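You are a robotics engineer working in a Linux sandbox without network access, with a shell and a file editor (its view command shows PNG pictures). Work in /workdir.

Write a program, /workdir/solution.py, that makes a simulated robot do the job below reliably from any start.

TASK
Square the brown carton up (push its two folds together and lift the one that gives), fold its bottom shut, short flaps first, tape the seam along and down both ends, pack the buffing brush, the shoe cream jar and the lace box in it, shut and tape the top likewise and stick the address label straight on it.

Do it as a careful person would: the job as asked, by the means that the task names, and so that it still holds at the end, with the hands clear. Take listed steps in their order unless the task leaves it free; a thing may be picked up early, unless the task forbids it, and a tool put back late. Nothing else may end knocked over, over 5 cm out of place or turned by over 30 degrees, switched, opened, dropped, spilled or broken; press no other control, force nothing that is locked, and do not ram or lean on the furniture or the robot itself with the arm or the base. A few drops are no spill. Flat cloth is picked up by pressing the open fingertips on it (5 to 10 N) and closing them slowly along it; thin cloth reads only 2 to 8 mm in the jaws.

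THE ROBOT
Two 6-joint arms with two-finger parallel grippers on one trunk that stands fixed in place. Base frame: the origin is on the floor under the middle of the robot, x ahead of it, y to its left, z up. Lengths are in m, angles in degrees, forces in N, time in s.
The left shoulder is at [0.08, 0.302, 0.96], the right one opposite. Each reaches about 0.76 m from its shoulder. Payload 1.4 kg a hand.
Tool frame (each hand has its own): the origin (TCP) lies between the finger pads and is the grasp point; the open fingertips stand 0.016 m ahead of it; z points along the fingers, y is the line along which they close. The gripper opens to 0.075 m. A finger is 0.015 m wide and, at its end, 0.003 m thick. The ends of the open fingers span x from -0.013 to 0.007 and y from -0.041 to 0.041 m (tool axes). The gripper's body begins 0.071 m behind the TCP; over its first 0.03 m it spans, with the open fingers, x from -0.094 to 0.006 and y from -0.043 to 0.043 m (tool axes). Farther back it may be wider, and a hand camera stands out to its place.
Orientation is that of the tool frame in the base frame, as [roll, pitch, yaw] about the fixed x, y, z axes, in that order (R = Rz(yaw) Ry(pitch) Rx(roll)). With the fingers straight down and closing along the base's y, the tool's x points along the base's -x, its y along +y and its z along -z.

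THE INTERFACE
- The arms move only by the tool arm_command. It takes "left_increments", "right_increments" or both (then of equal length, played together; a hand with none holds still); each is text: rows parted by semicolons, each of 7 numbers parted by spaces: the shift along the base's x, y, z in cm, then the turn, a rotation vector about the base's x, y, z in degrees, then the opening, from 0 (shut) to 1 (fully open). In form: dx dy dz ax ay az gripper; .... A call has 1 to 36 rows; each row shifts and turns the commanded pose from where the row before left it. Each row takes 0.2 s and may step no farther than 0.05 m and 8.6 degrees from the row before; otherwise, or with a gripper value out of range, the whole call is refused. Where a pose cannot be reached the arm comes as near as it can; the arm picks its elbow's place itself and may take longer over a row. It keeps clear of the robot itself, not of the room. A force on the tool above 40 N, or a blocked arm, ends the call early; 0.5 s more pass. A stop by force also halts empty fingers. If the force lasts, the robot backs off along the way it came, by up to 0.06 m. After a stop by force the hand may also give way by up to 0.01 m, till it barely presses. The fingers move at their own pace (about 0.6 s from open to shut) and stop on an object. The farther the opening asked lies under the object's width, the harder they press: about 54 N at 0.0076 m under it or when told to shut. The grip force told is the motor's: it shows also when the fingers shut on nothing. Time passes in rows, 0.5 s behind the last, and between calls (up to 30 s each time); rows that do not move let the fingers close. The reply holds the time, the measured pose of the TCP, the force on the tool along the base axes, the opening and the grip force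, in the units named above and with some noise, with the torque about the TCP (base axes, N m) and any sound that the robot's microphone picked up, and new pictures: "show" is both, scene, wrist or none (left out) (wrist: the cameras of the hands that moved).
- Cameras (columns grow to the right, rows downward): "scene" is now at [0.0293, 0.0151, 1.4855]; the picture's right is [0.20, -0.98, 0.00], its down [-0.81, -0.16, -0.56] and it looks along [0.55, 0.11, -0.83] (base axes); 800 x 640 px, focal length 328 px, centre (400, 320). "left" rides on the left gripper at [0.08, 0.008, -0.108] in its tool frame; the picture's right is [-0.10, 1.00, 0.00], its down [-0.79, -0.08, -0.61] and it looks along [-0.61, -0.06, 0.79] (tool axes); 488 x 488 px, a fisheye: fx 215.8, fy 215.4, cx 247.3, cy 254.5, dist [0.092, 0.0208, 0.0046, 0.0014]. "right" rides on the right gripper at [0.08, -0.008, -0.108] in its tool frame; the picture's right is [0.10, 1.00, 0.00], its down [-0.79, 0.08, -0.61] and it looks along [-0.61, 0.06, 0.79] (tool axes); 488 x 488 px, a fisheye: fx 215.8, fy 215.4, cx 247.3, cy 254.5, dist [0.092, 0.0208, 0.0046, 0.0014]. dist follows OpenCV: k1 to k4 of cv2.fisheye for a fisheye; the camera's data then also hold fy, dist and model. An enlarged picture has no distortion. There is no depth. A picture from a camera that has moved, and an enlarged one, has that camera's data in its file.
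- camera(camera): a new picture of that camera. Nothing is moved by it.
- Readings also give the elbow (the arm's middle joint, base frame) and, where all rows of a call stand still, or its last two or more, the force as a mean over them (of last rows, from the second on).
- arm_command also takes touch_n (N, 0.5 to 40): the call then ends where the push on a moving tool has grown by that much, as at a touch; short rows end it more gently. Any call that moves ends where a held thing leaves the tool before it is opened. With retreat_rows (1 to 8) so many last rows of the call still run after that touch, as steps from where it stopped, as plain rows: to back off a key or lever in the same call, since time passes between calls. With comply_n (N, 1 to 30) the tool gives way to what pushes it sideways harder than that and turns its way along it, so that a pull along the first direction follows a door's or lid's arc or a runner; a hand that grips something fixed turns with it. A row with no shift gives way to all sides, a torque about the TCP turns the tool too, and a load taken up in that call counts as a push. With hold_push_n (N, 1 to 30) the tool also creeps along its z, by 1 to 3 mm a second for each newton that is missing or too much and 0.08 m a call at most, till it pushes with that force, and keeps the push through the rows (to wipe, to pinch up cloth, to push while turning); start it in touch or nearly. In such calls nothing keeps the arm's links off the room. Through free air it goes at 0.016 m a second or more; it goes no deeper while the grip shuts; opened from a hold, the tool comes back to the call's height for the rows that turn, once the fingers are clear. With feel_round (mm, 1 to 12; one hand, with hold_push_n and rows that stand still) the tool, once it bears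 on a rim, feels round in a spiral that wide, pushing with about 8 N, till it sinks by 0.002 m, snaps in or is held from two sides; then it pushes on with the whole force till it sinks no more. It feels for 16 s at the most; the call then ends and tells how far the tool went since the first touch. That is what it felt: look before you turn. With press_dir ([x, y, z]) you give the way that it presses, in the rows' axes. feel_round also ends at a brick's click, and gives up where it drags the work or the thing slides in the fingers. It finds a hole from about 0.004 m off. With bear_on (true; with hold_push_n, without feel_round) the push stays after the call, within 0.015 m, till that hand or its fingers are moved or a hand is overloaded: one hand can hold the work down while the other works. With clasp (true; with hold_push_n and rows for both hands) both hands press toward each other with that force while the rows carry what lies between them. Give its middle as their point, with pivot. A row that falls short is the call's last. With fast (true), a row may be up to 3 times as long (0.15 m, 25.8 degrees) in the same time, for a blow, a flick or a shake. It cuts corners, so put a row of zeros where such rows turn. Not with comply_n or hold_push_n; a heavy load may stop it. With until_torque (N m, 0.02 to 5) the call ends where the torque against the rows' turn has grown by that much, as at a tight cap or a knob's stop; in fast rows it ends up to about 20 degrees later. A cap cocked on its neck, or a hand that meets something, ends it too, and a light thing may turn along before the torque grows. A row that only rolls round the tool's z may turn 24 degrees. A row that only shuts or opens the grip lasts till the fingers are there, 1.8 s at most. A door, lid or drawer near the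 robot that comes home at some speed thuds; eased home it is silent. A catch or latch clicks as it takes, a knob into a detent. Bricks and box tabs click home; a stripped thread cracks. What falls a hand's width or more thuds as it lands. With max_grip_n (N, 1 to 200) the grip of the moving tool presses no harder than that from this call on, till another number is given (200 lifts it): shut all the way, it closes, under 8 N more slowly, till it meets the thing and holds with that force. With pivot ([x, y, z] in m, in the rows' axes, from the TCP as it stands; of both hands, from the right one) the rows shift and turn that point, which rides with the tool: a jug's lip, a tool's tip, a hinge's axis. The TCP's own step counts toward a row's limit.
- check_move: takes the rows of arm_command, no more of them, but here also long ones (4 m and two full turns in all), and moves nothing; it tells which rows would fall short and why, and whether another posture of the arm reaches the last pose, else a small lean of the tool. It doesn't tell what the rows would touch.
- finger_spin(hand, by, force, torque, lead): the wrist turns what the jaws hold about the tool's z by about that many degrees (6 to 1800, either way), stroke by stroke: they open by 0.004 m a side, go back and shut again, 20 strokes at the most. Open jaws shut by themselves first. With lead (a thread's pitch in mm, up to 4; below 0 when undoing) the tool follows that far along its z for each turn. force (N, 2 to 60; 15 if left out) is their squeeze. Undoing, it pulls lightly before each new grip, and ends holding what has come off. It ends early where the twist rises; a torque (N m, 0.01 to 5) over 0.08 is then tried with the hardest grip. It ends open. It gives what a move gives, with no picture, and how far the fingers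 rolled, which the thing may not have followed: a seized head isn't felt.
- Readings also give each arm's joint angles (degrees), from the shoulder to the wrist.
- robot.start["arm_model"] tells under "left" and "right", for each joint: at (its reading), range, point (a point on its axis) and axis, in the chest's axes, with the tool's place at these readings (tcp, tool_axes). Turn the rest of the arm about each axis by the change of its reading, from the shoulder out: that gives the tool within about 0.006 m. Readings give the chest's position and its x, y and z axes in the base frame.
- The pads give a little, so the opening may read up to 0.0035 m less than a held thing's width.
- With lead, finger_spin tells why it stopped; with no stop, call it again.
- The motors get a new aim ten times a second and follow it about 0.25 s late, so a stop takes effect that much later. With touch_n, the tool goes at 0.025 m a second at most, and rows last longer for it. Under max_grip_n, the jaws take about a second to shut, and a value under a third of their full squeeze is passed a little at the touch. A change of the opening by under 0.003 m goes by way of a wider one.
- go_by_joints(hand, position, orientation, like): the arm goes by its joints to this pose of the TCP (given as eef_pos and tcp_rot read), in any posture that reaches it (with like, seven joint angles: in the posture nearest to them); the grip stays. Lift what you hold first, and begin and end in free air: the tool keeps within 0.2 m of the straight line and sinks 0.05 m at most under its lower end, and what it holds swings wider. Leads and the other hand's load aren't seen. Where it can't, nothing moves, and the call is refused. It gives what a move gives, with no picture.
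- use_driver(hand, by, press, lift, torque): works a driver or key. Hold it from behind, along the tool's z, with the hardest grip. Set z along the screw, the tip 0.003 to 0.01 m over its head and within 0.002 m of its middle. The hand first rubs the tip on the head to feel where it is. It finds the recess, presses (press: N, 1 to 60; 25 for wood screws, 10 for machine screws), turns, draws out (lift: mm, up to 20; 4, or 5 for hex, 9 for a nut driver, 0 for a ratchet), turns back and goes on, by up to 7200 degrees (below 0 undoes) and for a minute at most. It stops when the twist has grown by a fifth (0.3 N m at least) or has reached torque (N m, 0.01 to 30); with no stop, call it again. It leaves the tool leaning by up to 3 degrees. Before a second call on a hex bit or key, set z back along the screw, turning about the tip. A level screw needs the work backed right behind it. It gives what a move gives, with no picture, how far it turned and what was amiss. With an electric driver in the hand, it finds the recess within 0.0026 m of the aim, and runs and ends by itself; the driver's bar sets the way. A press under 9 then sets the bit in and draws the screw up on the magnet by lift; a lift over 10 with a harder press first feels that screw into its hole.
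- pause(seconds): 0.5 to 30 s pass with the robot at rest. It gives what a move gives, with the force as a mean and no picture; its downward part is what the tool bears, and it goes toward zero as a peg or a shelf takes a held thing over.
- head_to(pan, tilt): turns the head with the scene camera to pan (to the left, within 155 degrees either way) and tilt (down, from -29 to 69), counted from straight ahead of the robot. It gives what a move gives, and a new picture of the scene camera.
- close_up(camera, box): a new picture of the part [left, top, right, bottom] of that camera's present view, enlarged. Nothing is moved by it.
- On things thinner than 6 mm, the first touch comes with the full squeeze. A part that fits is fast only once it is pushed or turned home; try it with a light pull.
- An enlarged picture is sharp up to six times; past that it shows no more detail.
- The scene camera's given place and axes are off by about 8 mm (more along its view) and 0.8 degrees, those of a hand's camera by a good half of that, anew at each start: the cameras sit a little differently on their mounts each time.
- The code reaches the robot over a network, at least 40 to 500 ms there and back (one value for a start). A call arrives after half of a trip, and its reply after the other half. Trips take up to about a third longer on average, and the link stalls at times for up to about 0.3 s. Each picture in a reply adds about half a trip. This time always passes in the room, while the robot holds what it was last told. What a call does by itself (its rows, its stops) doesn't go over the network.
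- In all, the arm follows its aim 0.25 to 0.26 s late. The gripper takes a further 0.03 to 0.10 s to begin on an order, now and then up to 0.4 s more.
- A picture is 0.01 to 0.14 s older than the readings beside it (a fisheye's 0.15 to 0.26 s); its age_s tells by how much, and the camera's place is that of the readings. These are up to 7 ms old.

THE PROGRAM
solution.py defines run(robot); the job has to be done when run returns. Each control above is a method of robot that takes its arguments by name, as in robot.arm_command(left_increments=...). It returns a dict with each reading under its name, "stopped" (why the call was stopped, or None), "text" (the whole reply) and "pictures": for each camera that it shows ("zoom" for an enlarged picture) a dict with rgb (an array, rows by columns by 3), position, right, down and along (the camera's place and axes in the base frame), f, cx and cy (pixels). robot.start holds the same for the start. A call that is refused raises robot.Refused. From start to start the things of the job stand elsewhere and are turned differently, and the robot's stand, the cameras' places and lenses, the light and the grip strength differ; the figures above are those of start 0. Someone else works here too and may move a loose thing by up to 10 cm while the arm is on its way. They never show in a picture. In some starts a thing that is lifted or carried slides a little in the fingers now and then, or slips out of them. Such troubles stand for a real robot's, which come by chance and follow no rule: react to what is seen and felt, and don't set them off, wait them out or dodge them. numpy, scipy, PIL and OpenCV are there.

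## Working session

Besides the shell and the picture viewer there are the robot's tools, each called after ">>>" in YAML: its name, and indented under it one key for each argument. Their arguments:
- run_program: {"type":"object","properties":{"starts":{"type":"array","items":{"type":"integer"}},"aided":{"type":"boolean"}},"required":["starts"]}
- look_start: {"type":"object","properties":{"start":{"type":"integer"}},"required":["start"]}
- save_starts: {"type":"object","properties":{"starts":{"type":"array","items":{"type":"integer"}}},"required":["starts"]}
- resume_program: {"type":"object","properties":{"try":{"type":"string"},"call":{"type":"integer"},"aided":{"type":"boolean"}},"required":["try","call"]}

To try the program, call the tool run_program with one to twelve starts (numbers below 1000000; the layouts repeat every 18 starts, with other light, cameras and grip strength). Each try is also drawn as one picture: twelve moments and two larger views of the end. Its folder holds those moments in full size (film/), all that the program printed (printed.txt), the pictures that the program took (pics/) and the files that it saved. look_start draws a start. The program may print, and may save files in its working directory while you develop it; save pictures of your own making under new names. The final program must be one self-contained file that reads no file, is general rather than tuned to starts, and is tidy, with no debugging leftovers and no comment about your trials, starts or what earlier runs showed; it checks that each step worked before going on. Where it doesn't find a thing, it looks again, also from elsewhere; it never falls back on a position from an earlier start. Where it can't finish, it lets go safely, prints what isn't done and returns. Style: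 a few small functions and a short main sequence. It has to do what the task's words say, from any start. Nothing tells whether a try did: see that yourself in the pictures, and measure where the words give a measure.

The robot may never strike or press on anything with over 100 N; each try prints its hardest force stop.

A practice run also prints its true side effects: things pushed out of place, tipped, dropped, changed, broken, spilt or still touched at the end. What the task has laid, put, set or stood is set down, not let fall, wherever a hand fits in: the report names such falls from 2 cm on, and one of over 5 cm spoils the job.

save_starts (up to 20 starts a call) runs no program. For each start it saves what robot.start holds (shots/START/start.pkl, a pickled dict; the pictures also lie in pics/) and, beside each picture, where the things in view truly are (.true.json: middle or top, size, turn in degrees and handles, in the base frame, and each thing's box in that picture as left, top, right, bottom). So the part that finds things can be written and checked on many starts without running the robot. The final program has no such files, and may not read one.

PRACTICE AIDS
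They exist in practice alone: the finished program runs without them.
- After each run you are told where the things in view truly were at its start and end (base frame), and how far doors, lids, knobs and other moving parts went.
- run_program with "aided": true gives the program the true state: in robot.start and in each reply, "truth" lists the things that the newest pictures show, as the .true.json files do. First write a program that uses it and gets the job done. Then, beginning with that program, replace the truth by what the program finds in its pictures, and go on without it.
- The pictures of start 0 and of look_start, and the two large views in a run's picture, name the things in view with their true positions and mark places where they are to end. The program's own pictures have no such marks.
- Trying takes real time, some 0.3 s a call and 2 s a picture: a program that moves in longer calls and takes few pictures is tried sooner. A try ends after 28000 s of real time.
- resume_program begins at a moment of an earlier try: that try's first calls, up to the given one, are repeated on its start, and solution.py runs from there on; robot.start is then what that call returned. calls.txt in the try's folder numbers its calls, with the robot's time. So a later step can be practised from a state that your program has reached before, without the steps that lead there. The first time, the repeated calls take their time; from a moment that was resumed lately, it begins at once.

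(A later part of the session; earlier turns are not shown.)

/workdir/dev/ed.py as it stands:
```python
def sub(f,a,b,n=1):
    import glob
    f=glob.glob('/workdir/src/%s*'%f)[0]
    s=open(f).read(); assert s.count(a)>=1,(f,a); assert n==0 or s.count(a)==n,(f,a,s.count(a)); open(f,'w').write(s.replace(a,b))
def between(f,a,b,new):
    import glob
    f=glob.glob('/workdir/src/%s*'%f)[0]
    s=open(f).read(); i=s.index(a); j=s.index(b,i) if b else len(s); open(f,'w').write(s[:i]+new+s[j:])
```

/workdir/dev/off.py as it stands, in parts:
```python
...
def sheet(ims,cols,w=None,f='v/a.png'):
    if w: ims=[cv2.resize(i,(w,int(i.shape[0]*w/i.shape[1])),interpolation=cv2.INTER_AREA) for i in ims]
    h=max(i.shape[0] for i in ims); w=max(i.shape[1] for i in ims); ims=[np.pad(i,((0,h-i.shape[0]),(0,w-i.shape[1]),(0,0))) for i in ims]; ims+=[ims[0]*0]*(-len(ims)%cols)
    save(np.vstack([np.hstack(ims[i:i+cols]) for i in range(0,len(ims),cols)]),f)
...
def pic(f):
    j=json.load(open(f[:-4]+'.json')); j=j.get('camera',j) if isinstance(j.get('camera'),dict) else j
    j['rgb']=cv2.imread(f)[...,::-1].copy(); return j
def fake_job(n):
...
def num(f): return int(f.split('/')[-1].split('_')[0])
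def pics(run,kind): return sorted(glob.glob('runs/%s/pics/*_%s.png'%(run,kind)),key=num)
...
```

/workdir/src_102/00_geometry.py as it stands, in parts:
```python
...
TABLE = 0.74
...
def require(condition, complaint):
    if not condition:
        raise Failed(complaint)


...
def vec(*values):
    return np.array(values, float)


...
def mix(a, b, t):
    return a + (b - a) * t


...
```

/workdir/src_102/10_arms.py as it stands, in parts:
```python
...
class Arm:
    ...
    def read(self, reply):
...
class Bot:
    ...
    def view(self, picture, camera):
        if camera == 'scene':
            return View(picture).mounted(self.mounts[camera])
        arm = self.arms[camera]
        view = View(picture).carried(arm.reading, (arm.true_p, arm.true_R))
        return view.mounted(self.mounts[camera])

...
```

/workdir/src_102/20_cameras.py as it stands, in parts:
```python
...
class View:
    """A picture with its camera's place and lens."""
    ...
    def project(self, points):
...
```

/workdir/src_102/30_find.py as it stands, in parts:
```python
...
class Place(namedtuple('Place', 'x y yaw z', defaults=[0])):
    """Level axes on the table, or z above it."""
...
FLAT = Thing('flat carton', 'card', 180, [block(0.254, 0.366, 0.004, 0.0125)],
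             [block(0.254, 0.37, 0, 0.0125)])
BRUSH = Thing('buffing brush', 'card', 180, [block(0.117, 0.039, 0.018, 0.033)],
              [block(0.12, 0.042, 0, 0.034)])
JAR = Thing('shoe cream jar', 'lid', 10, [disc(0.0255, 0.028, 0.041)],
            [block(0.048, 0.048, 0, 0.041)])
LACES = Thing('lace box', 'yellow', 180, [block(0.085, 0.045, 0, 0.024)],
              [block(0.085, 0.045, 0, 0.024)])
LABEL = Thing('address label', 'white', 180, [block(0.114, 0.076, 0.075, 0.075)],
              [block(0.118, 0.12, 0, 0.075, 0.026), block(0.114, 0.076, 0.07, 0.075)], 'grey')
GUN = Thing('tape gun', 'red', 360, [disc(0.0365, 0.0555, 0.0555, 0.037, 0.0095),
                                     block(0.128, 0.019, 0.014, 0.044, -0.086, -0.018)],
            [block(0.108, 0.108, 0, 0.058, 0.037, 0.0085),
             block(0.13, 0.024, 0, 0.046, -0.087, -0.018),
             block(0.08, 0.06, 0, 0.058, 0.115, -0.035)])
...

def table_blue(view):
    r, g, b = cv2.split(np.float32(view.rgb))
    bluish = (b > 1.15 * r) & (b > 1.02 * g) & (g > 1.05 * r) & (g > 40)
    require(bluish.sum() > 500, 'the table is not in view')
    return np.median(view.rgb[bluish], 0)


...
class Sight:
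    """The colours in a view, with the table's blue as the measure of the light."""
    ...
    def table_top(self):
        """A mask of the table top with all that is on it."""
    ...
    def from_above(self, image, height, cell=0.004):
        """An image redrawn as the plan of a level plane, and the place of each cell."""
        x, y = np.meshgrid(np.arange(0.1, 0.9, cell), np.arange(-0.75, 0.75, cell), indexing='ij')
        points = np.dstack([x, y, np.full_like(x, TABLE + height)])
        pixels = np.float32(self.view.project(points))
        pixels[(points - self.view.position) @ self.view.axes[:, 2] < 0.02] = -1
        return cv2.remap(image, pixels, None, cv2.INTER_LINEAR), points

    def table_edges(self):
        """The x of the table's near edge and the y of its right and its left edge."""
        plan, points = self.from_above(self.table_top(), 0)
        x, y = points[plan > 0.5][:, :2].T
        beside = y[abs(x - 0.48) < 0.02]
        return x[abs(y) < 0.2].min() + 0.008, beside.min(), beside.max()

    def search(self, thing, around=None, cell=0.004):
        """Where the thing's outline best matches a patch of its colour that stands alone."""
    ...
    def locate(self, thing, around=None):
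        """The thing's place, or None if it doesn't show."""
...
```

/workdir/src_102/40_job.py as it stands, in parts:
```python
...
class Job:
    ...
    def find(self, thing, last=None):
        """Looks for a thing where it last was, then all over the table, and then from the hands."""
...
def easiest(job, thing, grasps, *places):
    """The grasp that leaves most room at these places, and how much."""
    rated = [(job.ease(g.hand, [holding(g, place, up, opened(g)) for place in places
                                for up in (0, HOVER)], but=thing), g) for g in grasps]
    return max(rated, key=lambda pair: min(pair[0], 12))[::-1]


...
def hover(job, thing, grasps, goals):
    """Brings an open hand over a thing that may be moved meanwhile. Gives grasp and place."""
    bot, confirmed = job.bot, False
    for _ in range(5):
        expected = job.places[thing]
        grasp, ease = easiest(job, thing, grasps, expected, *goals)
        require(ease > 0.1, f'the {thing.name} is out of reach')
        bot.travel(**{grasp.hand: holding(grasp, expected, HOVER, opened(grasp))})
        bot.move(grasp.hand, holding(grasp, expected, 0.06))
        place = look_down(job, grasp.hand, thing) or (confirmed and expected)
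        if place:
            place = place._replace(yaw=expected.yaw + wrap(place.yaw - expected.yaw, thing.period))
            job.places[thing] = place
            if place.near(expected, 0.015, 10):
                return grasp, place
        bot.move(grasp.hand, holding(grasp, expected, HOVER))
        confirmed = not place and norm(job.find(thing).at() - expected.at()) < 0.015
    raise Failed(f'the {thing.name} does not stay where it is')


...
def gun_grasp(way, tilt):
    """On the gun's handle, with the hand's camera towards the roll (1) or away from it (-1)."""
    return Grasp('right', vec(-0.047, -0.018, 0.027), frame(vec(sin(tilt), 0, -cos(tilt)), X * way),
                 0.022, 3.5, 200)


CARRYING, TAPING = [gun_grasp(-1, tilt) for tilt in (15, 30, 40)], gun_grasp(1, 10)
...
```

View /workdir/v/a.png

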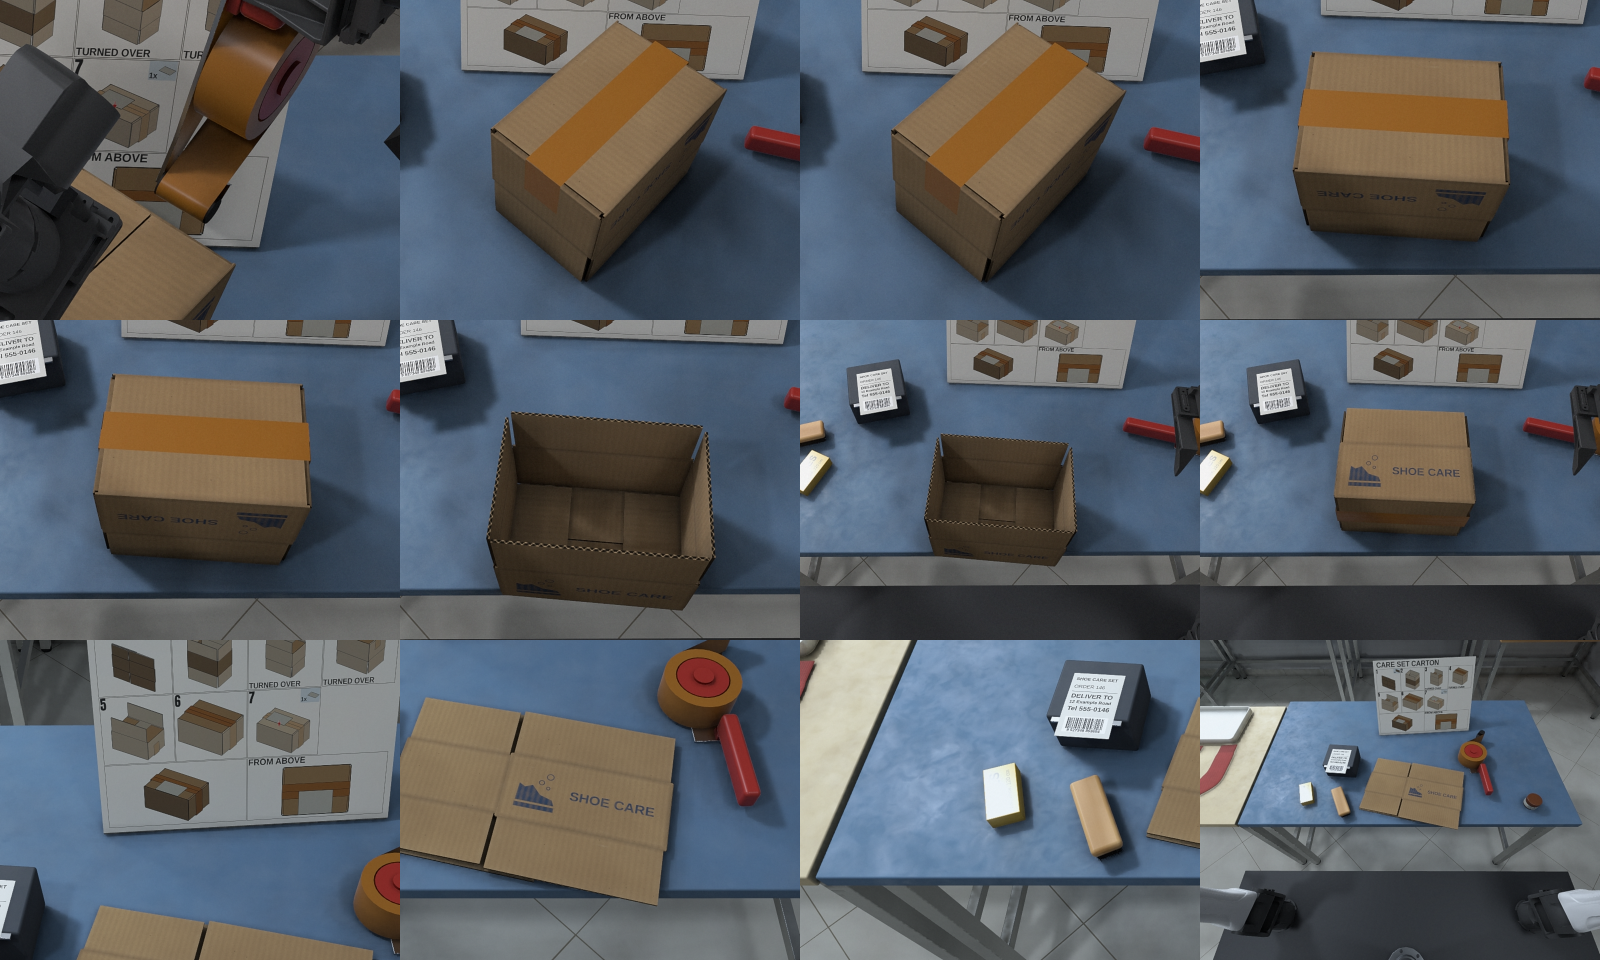

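```bash
cd /workdir; cat > /tmp/t.py <<'EOF'
exec(open('/workdir/dev/off.py').read())
r='runs/102_start167/pics/'
print([f.split('/')[-1] for f in pics('102_start167','scene')])
ov=View(pic(pics('102_start167','scene')[-1])); blue=table_blue(ov); print(blue)
S=Sight(View(pic(r+'121_zoom.png')),blue); print(S.table_edges())
ims=[S.view.rgb,np.uint8(np.dstack([S.masks['card'],S.table_top()*0.5,S.masks['table']])*255)]
for t in (FLAT,GUN,JAR,BRUSH,LACES,LABEL): print(t,S.search(t),S.locate(t))
ims+=[pic(r+'%d_zoom.png'%n)['rgb'] for n in (125,126,130,172)]
sheet(ims,3,600)
hs=cv2.cvtColor(np.float32(cv2.GaussianBlur(S.view.rgb,(0,0),0.8)*vec(0.8,1,1.2)/blue),cv2.COLOR_RGB2HSV)
for p in ((0.25,0),(0.28,0.1),(0.3,-0.2),(0.36,0.35),(0.6,-0.5),(0.4,0.5),(0.4,-0.55)):
    u,v=np.int32(S.view.project(vec(*p,TABLE))); print(p,S.view.rgb[v,u],hs[v,u])
EOF
python3 /tmp/t.py; grep -n "close_up" runs/102_start167/calls.txt | head -14
```

```text
['000_scene.png', '006_scene.png']
[64. 75. 88.]
(np.float64(0.10800000000000001), np.float64(-0.75), np.float64(0.7460000000000013))
flat carton Place(x=np.float64(0.4880000000000003), y=np.float64(-0.05399999999999938), yaw=-10, z=0) Place(x=np.float64(0.4940000000000003), y=np.float64(-0.05437499999999938), yaw=np.float64(-12.75), z=0)
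tape gun Place(x=np.float64(0.6200000000000004), y=np.float64(-0.3099999999999996), yaw=0, z=0) Place(x=np.float64(0.6188750000000005), y=np.float64(-0.3144999999999996), yaw=np.float64(2.0), z=0)
shoe cream jar Place(x=np.float64(0.42800000000000027), y=np.float64(-0.48999999999999977), yaw=-5, z=0) Place(x=np.float64(0.43100000000000027), y=np.float64(-0.4933749999999998), yaw=np.float64(-1.0), z=0)
buffing brush Place(x=np.float64(0.42800000000000027), y=np.float64(0.22200000000000086), yaw=20, z=0) Place(x=np.float64(0.43212500000000026), y=np.float64(0.22237500000000088), yaw=np.float64(24.75), z=0)
lace box Place(x=np.float64(0.4680000000000003), y=np.float64(0.358000000000001), yaw=20, z=0) Place(x=np.float64(0.4743750000000003), y=np.float64(0.362875000000001), yaw=np.float64(19.0), z=0)
address label Place(x=np.float64(0.7520000000000006), y=np.float64(0.7300000000000013), yaw=0, z=0) None
(0.25, 0) [112 119 121] [195.2      0.1515   1.65  ]
(0.28, 0.1) [110 116 119] [198.422    0.1527   1.6227]
(0.3, -0.2) [109 114 116] [196.912    0.1386   1.5818]
(0.36, 0.35) [110 137 168] [209.9647   0.3962   2.2773]
(0.6, -0.5) [ 68  91 116] [211.3044   0.4626   1.5818]
(0.4, 0.5) [112 142 176] [209.6      0.4167   2.4   ]
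(0.4, -0.55) [53 72 95] [211.1502   0.4789   1.2955]
6:6 9.7 s close_up
7:7 9.8 s close_up
8:8 10.0 s close_up
99:99 158.0 s close_up
100:100 158.3 s close_up
101:101 158.7 s close_up
102:102 159.1 s close_up
103:103 159.5 s close_up
104:104 159.9 s close_up
105:105 160.3 s close_up
108:108 168.0 s close_up
146:146 224.8 s close_up
149:149 229.7 s close_up
168:168 256.5 s close_up
```

View /workdir/v/a.png

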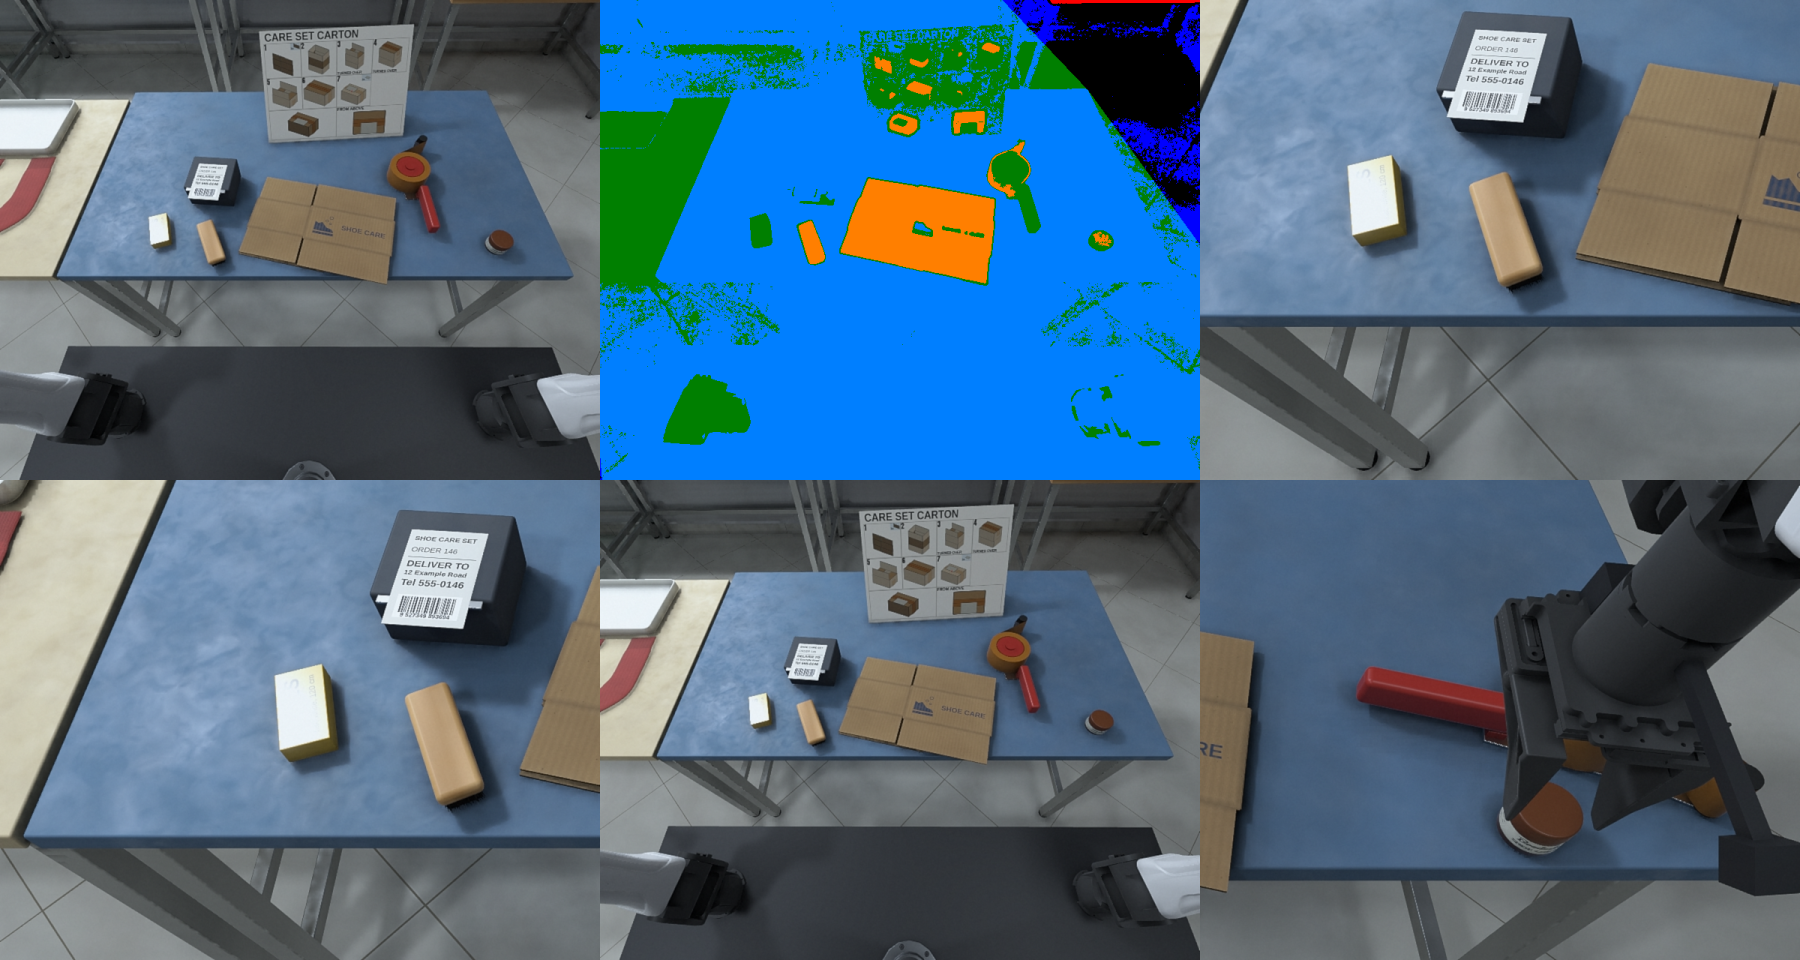

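```bash
cd /workdir; grep -n "def seal" -B3 -A40 src/60_tape.py; cat > /tmp/t.py <<'EOF'
exec(open('/workdir/dev/off.py').read())
def new_blue(view):
    r, g, b = cv2.split(np.float32(cv2.blur(view.rgb,(3,3))) + 0.5)
    bluish = (b > 1.15 * r) & (b > 1.02 * g) & (g > 1.05 * r) & (g > 40)
    require(bluish.sum() > 500, 'the table is not in view')
    bluish &= b > r * mix(1, np.percentile(b[bluish] / r[bluish], 85), 0.55)
    return np.median(view.rgb[bluish], 0)
out=[];W=[]
for d in sorted(glob.glob('runs/09[48]_*')+glob.glob('runs/10[012]_*')):
    run=d.split('/')[1]
    sc=pics(run,'scene')
    if len(sc)<2: continue
    v=View(pic(sc[1])); a,b=table_blue(v),new_blue(v); out.append((abs(b/a-1).max(),run,a,b))
    for f in (pics(run,'left')[1:]+pics(run,'right')[1:])[::4]:
        v=View(pic(f))
        try: a,b=table_blue(v),new_blue(v)
        except Failed: continue
        W.append((abs((b/b[1])/(a/a[1])-1).max(),f,a,b))
out.sort(key=lambda x:-x[0]); print(len(out))
for o in out[:14]+out[-2:]: print('%.3f'%o[0],*o[1:],'%.2f'%(o[3][2]/o[3][0]))
W.sort(key=lambda x:-x[0]); print(len(W),np.percentile([w[0] for w in W],(50,90,99)))
for o in W[:6]: print('%.3f'%o[0],*o[1:])
# gun reach
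job=fake_job(0); job.places={LABEL:job.places[LABEL]}; home=Place(0.54,-0.18,12)
G={'c15':CARRYING[0],'c30':CARRYING[1],'c40':CARRYING[2],'c0':gun_grasp(-1,0),'T':TAPING,'T-15':gun_grasp(1,-15),'T30':gun_grasp(1,30)}
for p in (home,job.gun_stand,Place(0.519,-0.36,-49),Place(0.5,-0.25,-105),Place(0.48,-0.3,-105),Place(0.5,-0.4,-75),Place(0.53,-0.25,-20),Place(0.53,-0.3,50),Place(0.5,-0.4,-140),Place(0.45,-0.3,120),Place(0.45,-0.3,180)):
    print(np.round(p[:3],2),{k:round(easiest(job,GUN,[g],p)[1]) for k,g in G.items()})
EOF
python3 /tmp/t.py
```

```text
197-    require(all(sight.share('tape', [part]) > 0.4 for part in seam), 'the seam is not taped')
198-
199-
200:def seal(job):
201-    if not job.places[GUN].near(job.gun_stand, 0.04, 15):
202-        park_gun(job)
203-    shut_long_flaps(job)
204-    tape(job)
205-
206-
207-# ---------------------------------------------------------------- the label
208-
209-LABEL_ASIDE = -0.033        # of the seam
210-
211-
212-def take_label(job):
213-    """Pinches the end of the label that stands out of the feeder, and peels it off."""
214-    bot, label = job.bot, job.find(LABEL, job.places[LABEL])
215-
216-    def way(slant):
217-        R = label.axes @ aim(*slant, -90)
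218-        return [to(label.at(x, 0, 0.075 + z), R, grip, at=TIP) for x, z, grip in (
219-            (-0.094, 0.05, 0.4), (-0.074, 0, 0.4), (-0.044, 0, 0.4), (-0.042, 0.012, 0),
220-            (-0.029, 0.06, 0), (-0.014, 0.1, 0), (-0.084, 0.13, 0))]
221-
222-    slant = max(product((0, -10, 10, -20), (38, 42, 46, 50)),
223-                key=lambda slant: min(job.ease('left', way(slant), but=LABEL), 6))
224-    over, before, at_end, shut, *off = way(slant)
225-    bot.travel(over)
226-    bot.go(before)
227-    bot.settle('left', tries=2)
228-    bot.go(at_end, speed=0.05)
229-    bot.settle('left')
230-    bot.go(shut, speed=0.02)
231-    bot.pause(0.6)
232-    bot.go(off, speed=0.05)
233-    return slant
234-
235-
236-def over_label(job, along, up, press=0):
237-    return to(job.carton.at(LABEL_ASIDE, along, 0.004 + up), job.carton.axes @ aim(35, 50), 0,
238-              -Z * press, at=TIP)
239-
240-
58
0.568 102_start167 [64. 75. 88.] [ 82. 108. 138.] 1.68
0.087 101_start136 [ 79. 103. 131.] [ 85. 112. 142.] 1.67
0.065 100_start129 [107. 127. 143.] [100. 120. 137.] 1.37
0.057 101_start142 [ 88. 100. 115.] [ 83.  95. 111.] 1.34
0.050 102_start162 [101. 118. 133.] [ 96. 114. 130.] 1.35
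0.047 094_start18 [ 85. 101. 116.] [ 81.  97. 113.] 1.40
0.045 098_start113 [ 89. 107. 130.] [ 85. 104. 127.] 1.49
0.042 100_start126 [ 95. 117. 134.] [ 91. 113. 131.] 1.44
0.036 100_start123 [ 88. 111. 138.] [ 89. 115. 142.] 1.60
0.032 100_start127 [ 94. 113. 128.] [ 91. 110. 126.] 1.38
0.032 102_start156 [ 94. 114. 130.] [ 91. 111. 127.] 1.40
0.029 094_start29 [ 80. 103. 127.] [ 82. 106. 130.] 1.59
0.029 102_start165 [105. 127. 149.] [102. 124. 147.] 1.44
0.028 101_start141 [106. 129. 148.] [103. 127. 146.] 1.42
0.000 100_start130 [ 86. 106. 129.] [ 86. 106. 129.] 1.50
0.000 101_start138 [ 85. 107. 127.] [ 85. 107. 127.] 1.49
536 [0.0072 0.0126 0.0587]
0.125 runs/101_start140/pics/029_left.png [ 77.  91. 103.] [100. 135. 168.]
0.121 runs/094_start31/pics/044_left.png [110. 131. 154.] [ 79. 107. 137.]
0.091 runs/101_start140/pics/058_left.png [ 88. 109. 129.] [102. 139. 173.]
0.074 runs/101_start140/pics/014_left.png [ 96. 120. 143.] [100. 135. 169.]
0.067 runs/094_start31/pics/014_left.png [ 76.  98. 123.] [ 68.  94. 123.]
0.064 runs/094_start31/pics/059_left.png [ 71.  96. 117.] [ 73. 101. 131.]
[ 0.54 -0.18 12.  ] {'c15': 14, 'c30': 14, 'c40': 15, 'c0': 13, 'T': -62, 'T-15': -62, 'T30': -62}
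[   0.5    -0.46 -105.  ] {'c15': 14, 'c30': 14, 'c40': 15, 'c0': 13, 'T': 13, 'T-15': 14, 'T30': 13}
[  0.52  -0.36 -49.  ] {'c15': 14, 'c30': 14, 'c40': 15, 'c0': 13, 'T': -11, 'T-15': -19, 'T30': -7}
[   0.5    -0.25 -105.  ] {'c15': -1, 'c30': -9, 'c40': -21, 'c0': 5, 'T': 9, 'T-15': 14, 'T30': -99}
[   0.48   -0.3  -105.  ] {'c15': 5, 'c30': -3, 'c40': -10, 'c0': 12, 'T': 13, 'T-15': 14, 'T30': 1}
[  0.5  -0.4 -75. ] {'c15': 14, 'c30': 14, 'c40': 15, 'c0': 13, 'T': 13, 'T-15': 4, 'T30': 13}
[  0.53  -0.25 -20.  ] {'c15': 14, 'c30': 14, 'c40': 15, 'c0': 13, 'T': -31, 'T-15': -36, 'T30': -29}
[ 0.53 -0.3  50.  ] {'c15': 14, 'c30': 14, 'c40': 15, 'c0': 13, 'T': 2, 'T-15': -7, 'T30': 6}
[   0.5   -0.4 -140. ] {'c15': -16, 'c30': -99, 'c40': -99, 'c0': -11, 'T': -99, 'T-15': 14, 'T30': -99}
[  0.45  -0.3  120.  ] {'c15': -7, 'c30': -15, 'c40': -21, 'c0': -1, 'T': 11, 'T-15': 14, 'T30': -99}
[  0.45  -0.3  180.  ] {'c15': -60, 'c30': -99, 'c40': -99, 'c0': -59, 'T': -99, 'T-15': 14, 'T30': -99}
```

```bash
cd /workdir; cat > /tmp/e.py <<'EOF'
exec(open('/workdir/dev/ed.py').read())
sub('30','''def table_blue(view):
    r, g, b = cv2.split(np.float32(view.rgb))
''','''def table_blue(view):
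    """The colour of the table, which is bluer than any grey under a colour cast."""
    r, g, b = cv2.split(cv2.blur(np.float32(view.rgb), (3, 3)) + 0.1)
''')
sub('30','''    return np.median(view.rgb[bluish], 0)''','''    bluish &= b > 0.76 * np.percentile(b[bluish] / r[bluish], 95) * r
    return np.median(view.rgb[bluish], 0)''')
sub('40','''        expected = job.places[thing]
        grasp, ease = easiest(job, thing, grasps, expected, *goals)
        require(ease > 0.1, f'the {thing.name} is out of reach')
''','''        grasp, ease = easiest(job, thing, grasps, job.places[thing], *goals)
        if ease <= 0.1:
            grasp, ease = easiest(job, thing, grasps, job.find(thing), *goals)
        require(ease > 0.1, f'the {thing.name} is out of reach')
        expected = job.places[thing]
''')
EOF
python3 /tmp/e.py; cat > /tmp/t.py <<'EOF'
exec(open('/workdir/dev/off.py').read())
def old_blue(view):
    r, g, b = cv2.split(np.float32(view.rgb))
    bluish = (b > 1.15 * r) & (b > 1.02 * g) & (g > 1.05 * r) & (g > 40)
    return np.median(view.rgb[bluish], 0)
out=[];W=[]
for d in sorted(glob.glob('runs/09[48]_*')+glob.glob('runs/10[012]_*')):
    run=d.split('/')[1]
    sc=pics(run,'scene')
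    if len(sc)<2: continue
    v=View(pic(sc[1])); a,b=old_blue(v),table_blue(v)
    z=[f for f in pics(run,'zoom') if num(f)>30][1]; S=Sight(View(pic(z)),b); n=int(run.split('start')[1])%18
    e=S.table_edges(); tr=fake_job(n)
    miss=[t.name for t in (FLAT,GUN,JAR,BRUSH,LACES,LABEL) if not S.locate(t)]
    # how much room against a floor that counts as table
    fl=S.from_above(S.masks['table'],0); m=(fl[1][...,0]<tr.front-0.04)&(abs(fl[1][...,1])<0.4)
    out.append((abs(b/a-1).max(),run,a,b,np.round(vec(*e)-vec(tr.front,tr.right_edge,tr.left_edge),2),miss,'floor %.2f'%fl[0][m].mean()))
    for f in (pics(run,'left')[1:]+pics(run,'right')[1:])[::4]:
        v=View(pic(f))
        try: b=table_blue(v); a=old_blue(v)
        except Failed: continue
        W.append((abs((b/b[1])/(a/a[1])-1).max(),f,a,b))
out.sort(key=lambda x:-x[0]); print(len(out))
for o in out:
    if o[0]>0.02 or abs(o[4][0])>0.025 or o[5] or float(o[6][6:])>0.05: print('%.3f'%o[0],*o[1:])
W.sort(key=lambda x:-x[0]); print(len(W),np.percentile([w[0] for w in W],(50,90,99)))
for o in W[:4]: print('%.3f'%o[0],*o[1:])
EOF
python3 /tmp/t.py; grep -n "table_blue\|Sight(" src/*.py
```

```text
58
0.568 102_start167 [64. 75. 88.] [ 82. 108. 138.] [ 0.02 -0.03 -0.01] [] floor 0.00
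0.078 101_start136 [ 79. 103. 131.] [ 85. 111. 141.] [ 0.01 -0.08  0.01] [] floor 0.00
0.029 100_start123 [ 88. 111. 138.] [ 89. 114. 142.] [-0.01  0.02  0.01] [] floor 0.00
0.025 102_start158 [ 72.  92. 118.] [ 73.  94. 121.] [ 0.01 -0.04 -0.01] [] floor 0.00
0.025 094_start29 [ 80. 103. 127.] [ 82. 105. 129.] [ 0.01 -0.15  0.01] [] floor 0.00
0.024 094_start25 [ 77. 100. 125.] [ 78. 102. 128.] [-0.    0.04  0.06] [] floor 0.00
0.022 098_start112 [ 90. 116. 147.] [ 92. 118. 149.] [-0.01  0.02  0.01] [] floor 0.00
0.020 098_start111 [ 99. 121. 146.] [101. 123. 148.] [-0.    0.02  0.02] [] floor 0.00
0.012 102_start160 [ 83. 104. 129.] [ 84. 105. 130.] [ 0.03 -0.01  0.03] [] floor 0.00
536 [0.     0.01   0.0542]
0.118 runs/101_start140/pics/029_left.png [ 77.  91. 103.] [100. 134. 167.]
0.110 runs/094_start31/pics/044_left.png [110. 131. 154.] [ 80. 107. 137.]
0.087 runs/101_start140/pics/058_left.png [ 88. 109. 129.] [101. 137. 171.]
0.074 runs/101_start140/pics/014_left.png [ 96. 120. 143.] [100. 135. 168.]
src/30_find.py:94:def table_blue(view):
src/30_find.py:131:        blue = table_blue(view) if blue is None else blue
src/40_job.py:23:        return Sight(self.bot.look(point, radius), self.blue)
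src/40_job.py:40:            return Sight(self.bot.look_from(hand)).locate(thing, around)
src/40_job.py:97:    job.blue = table_blue(bot.overview)
```

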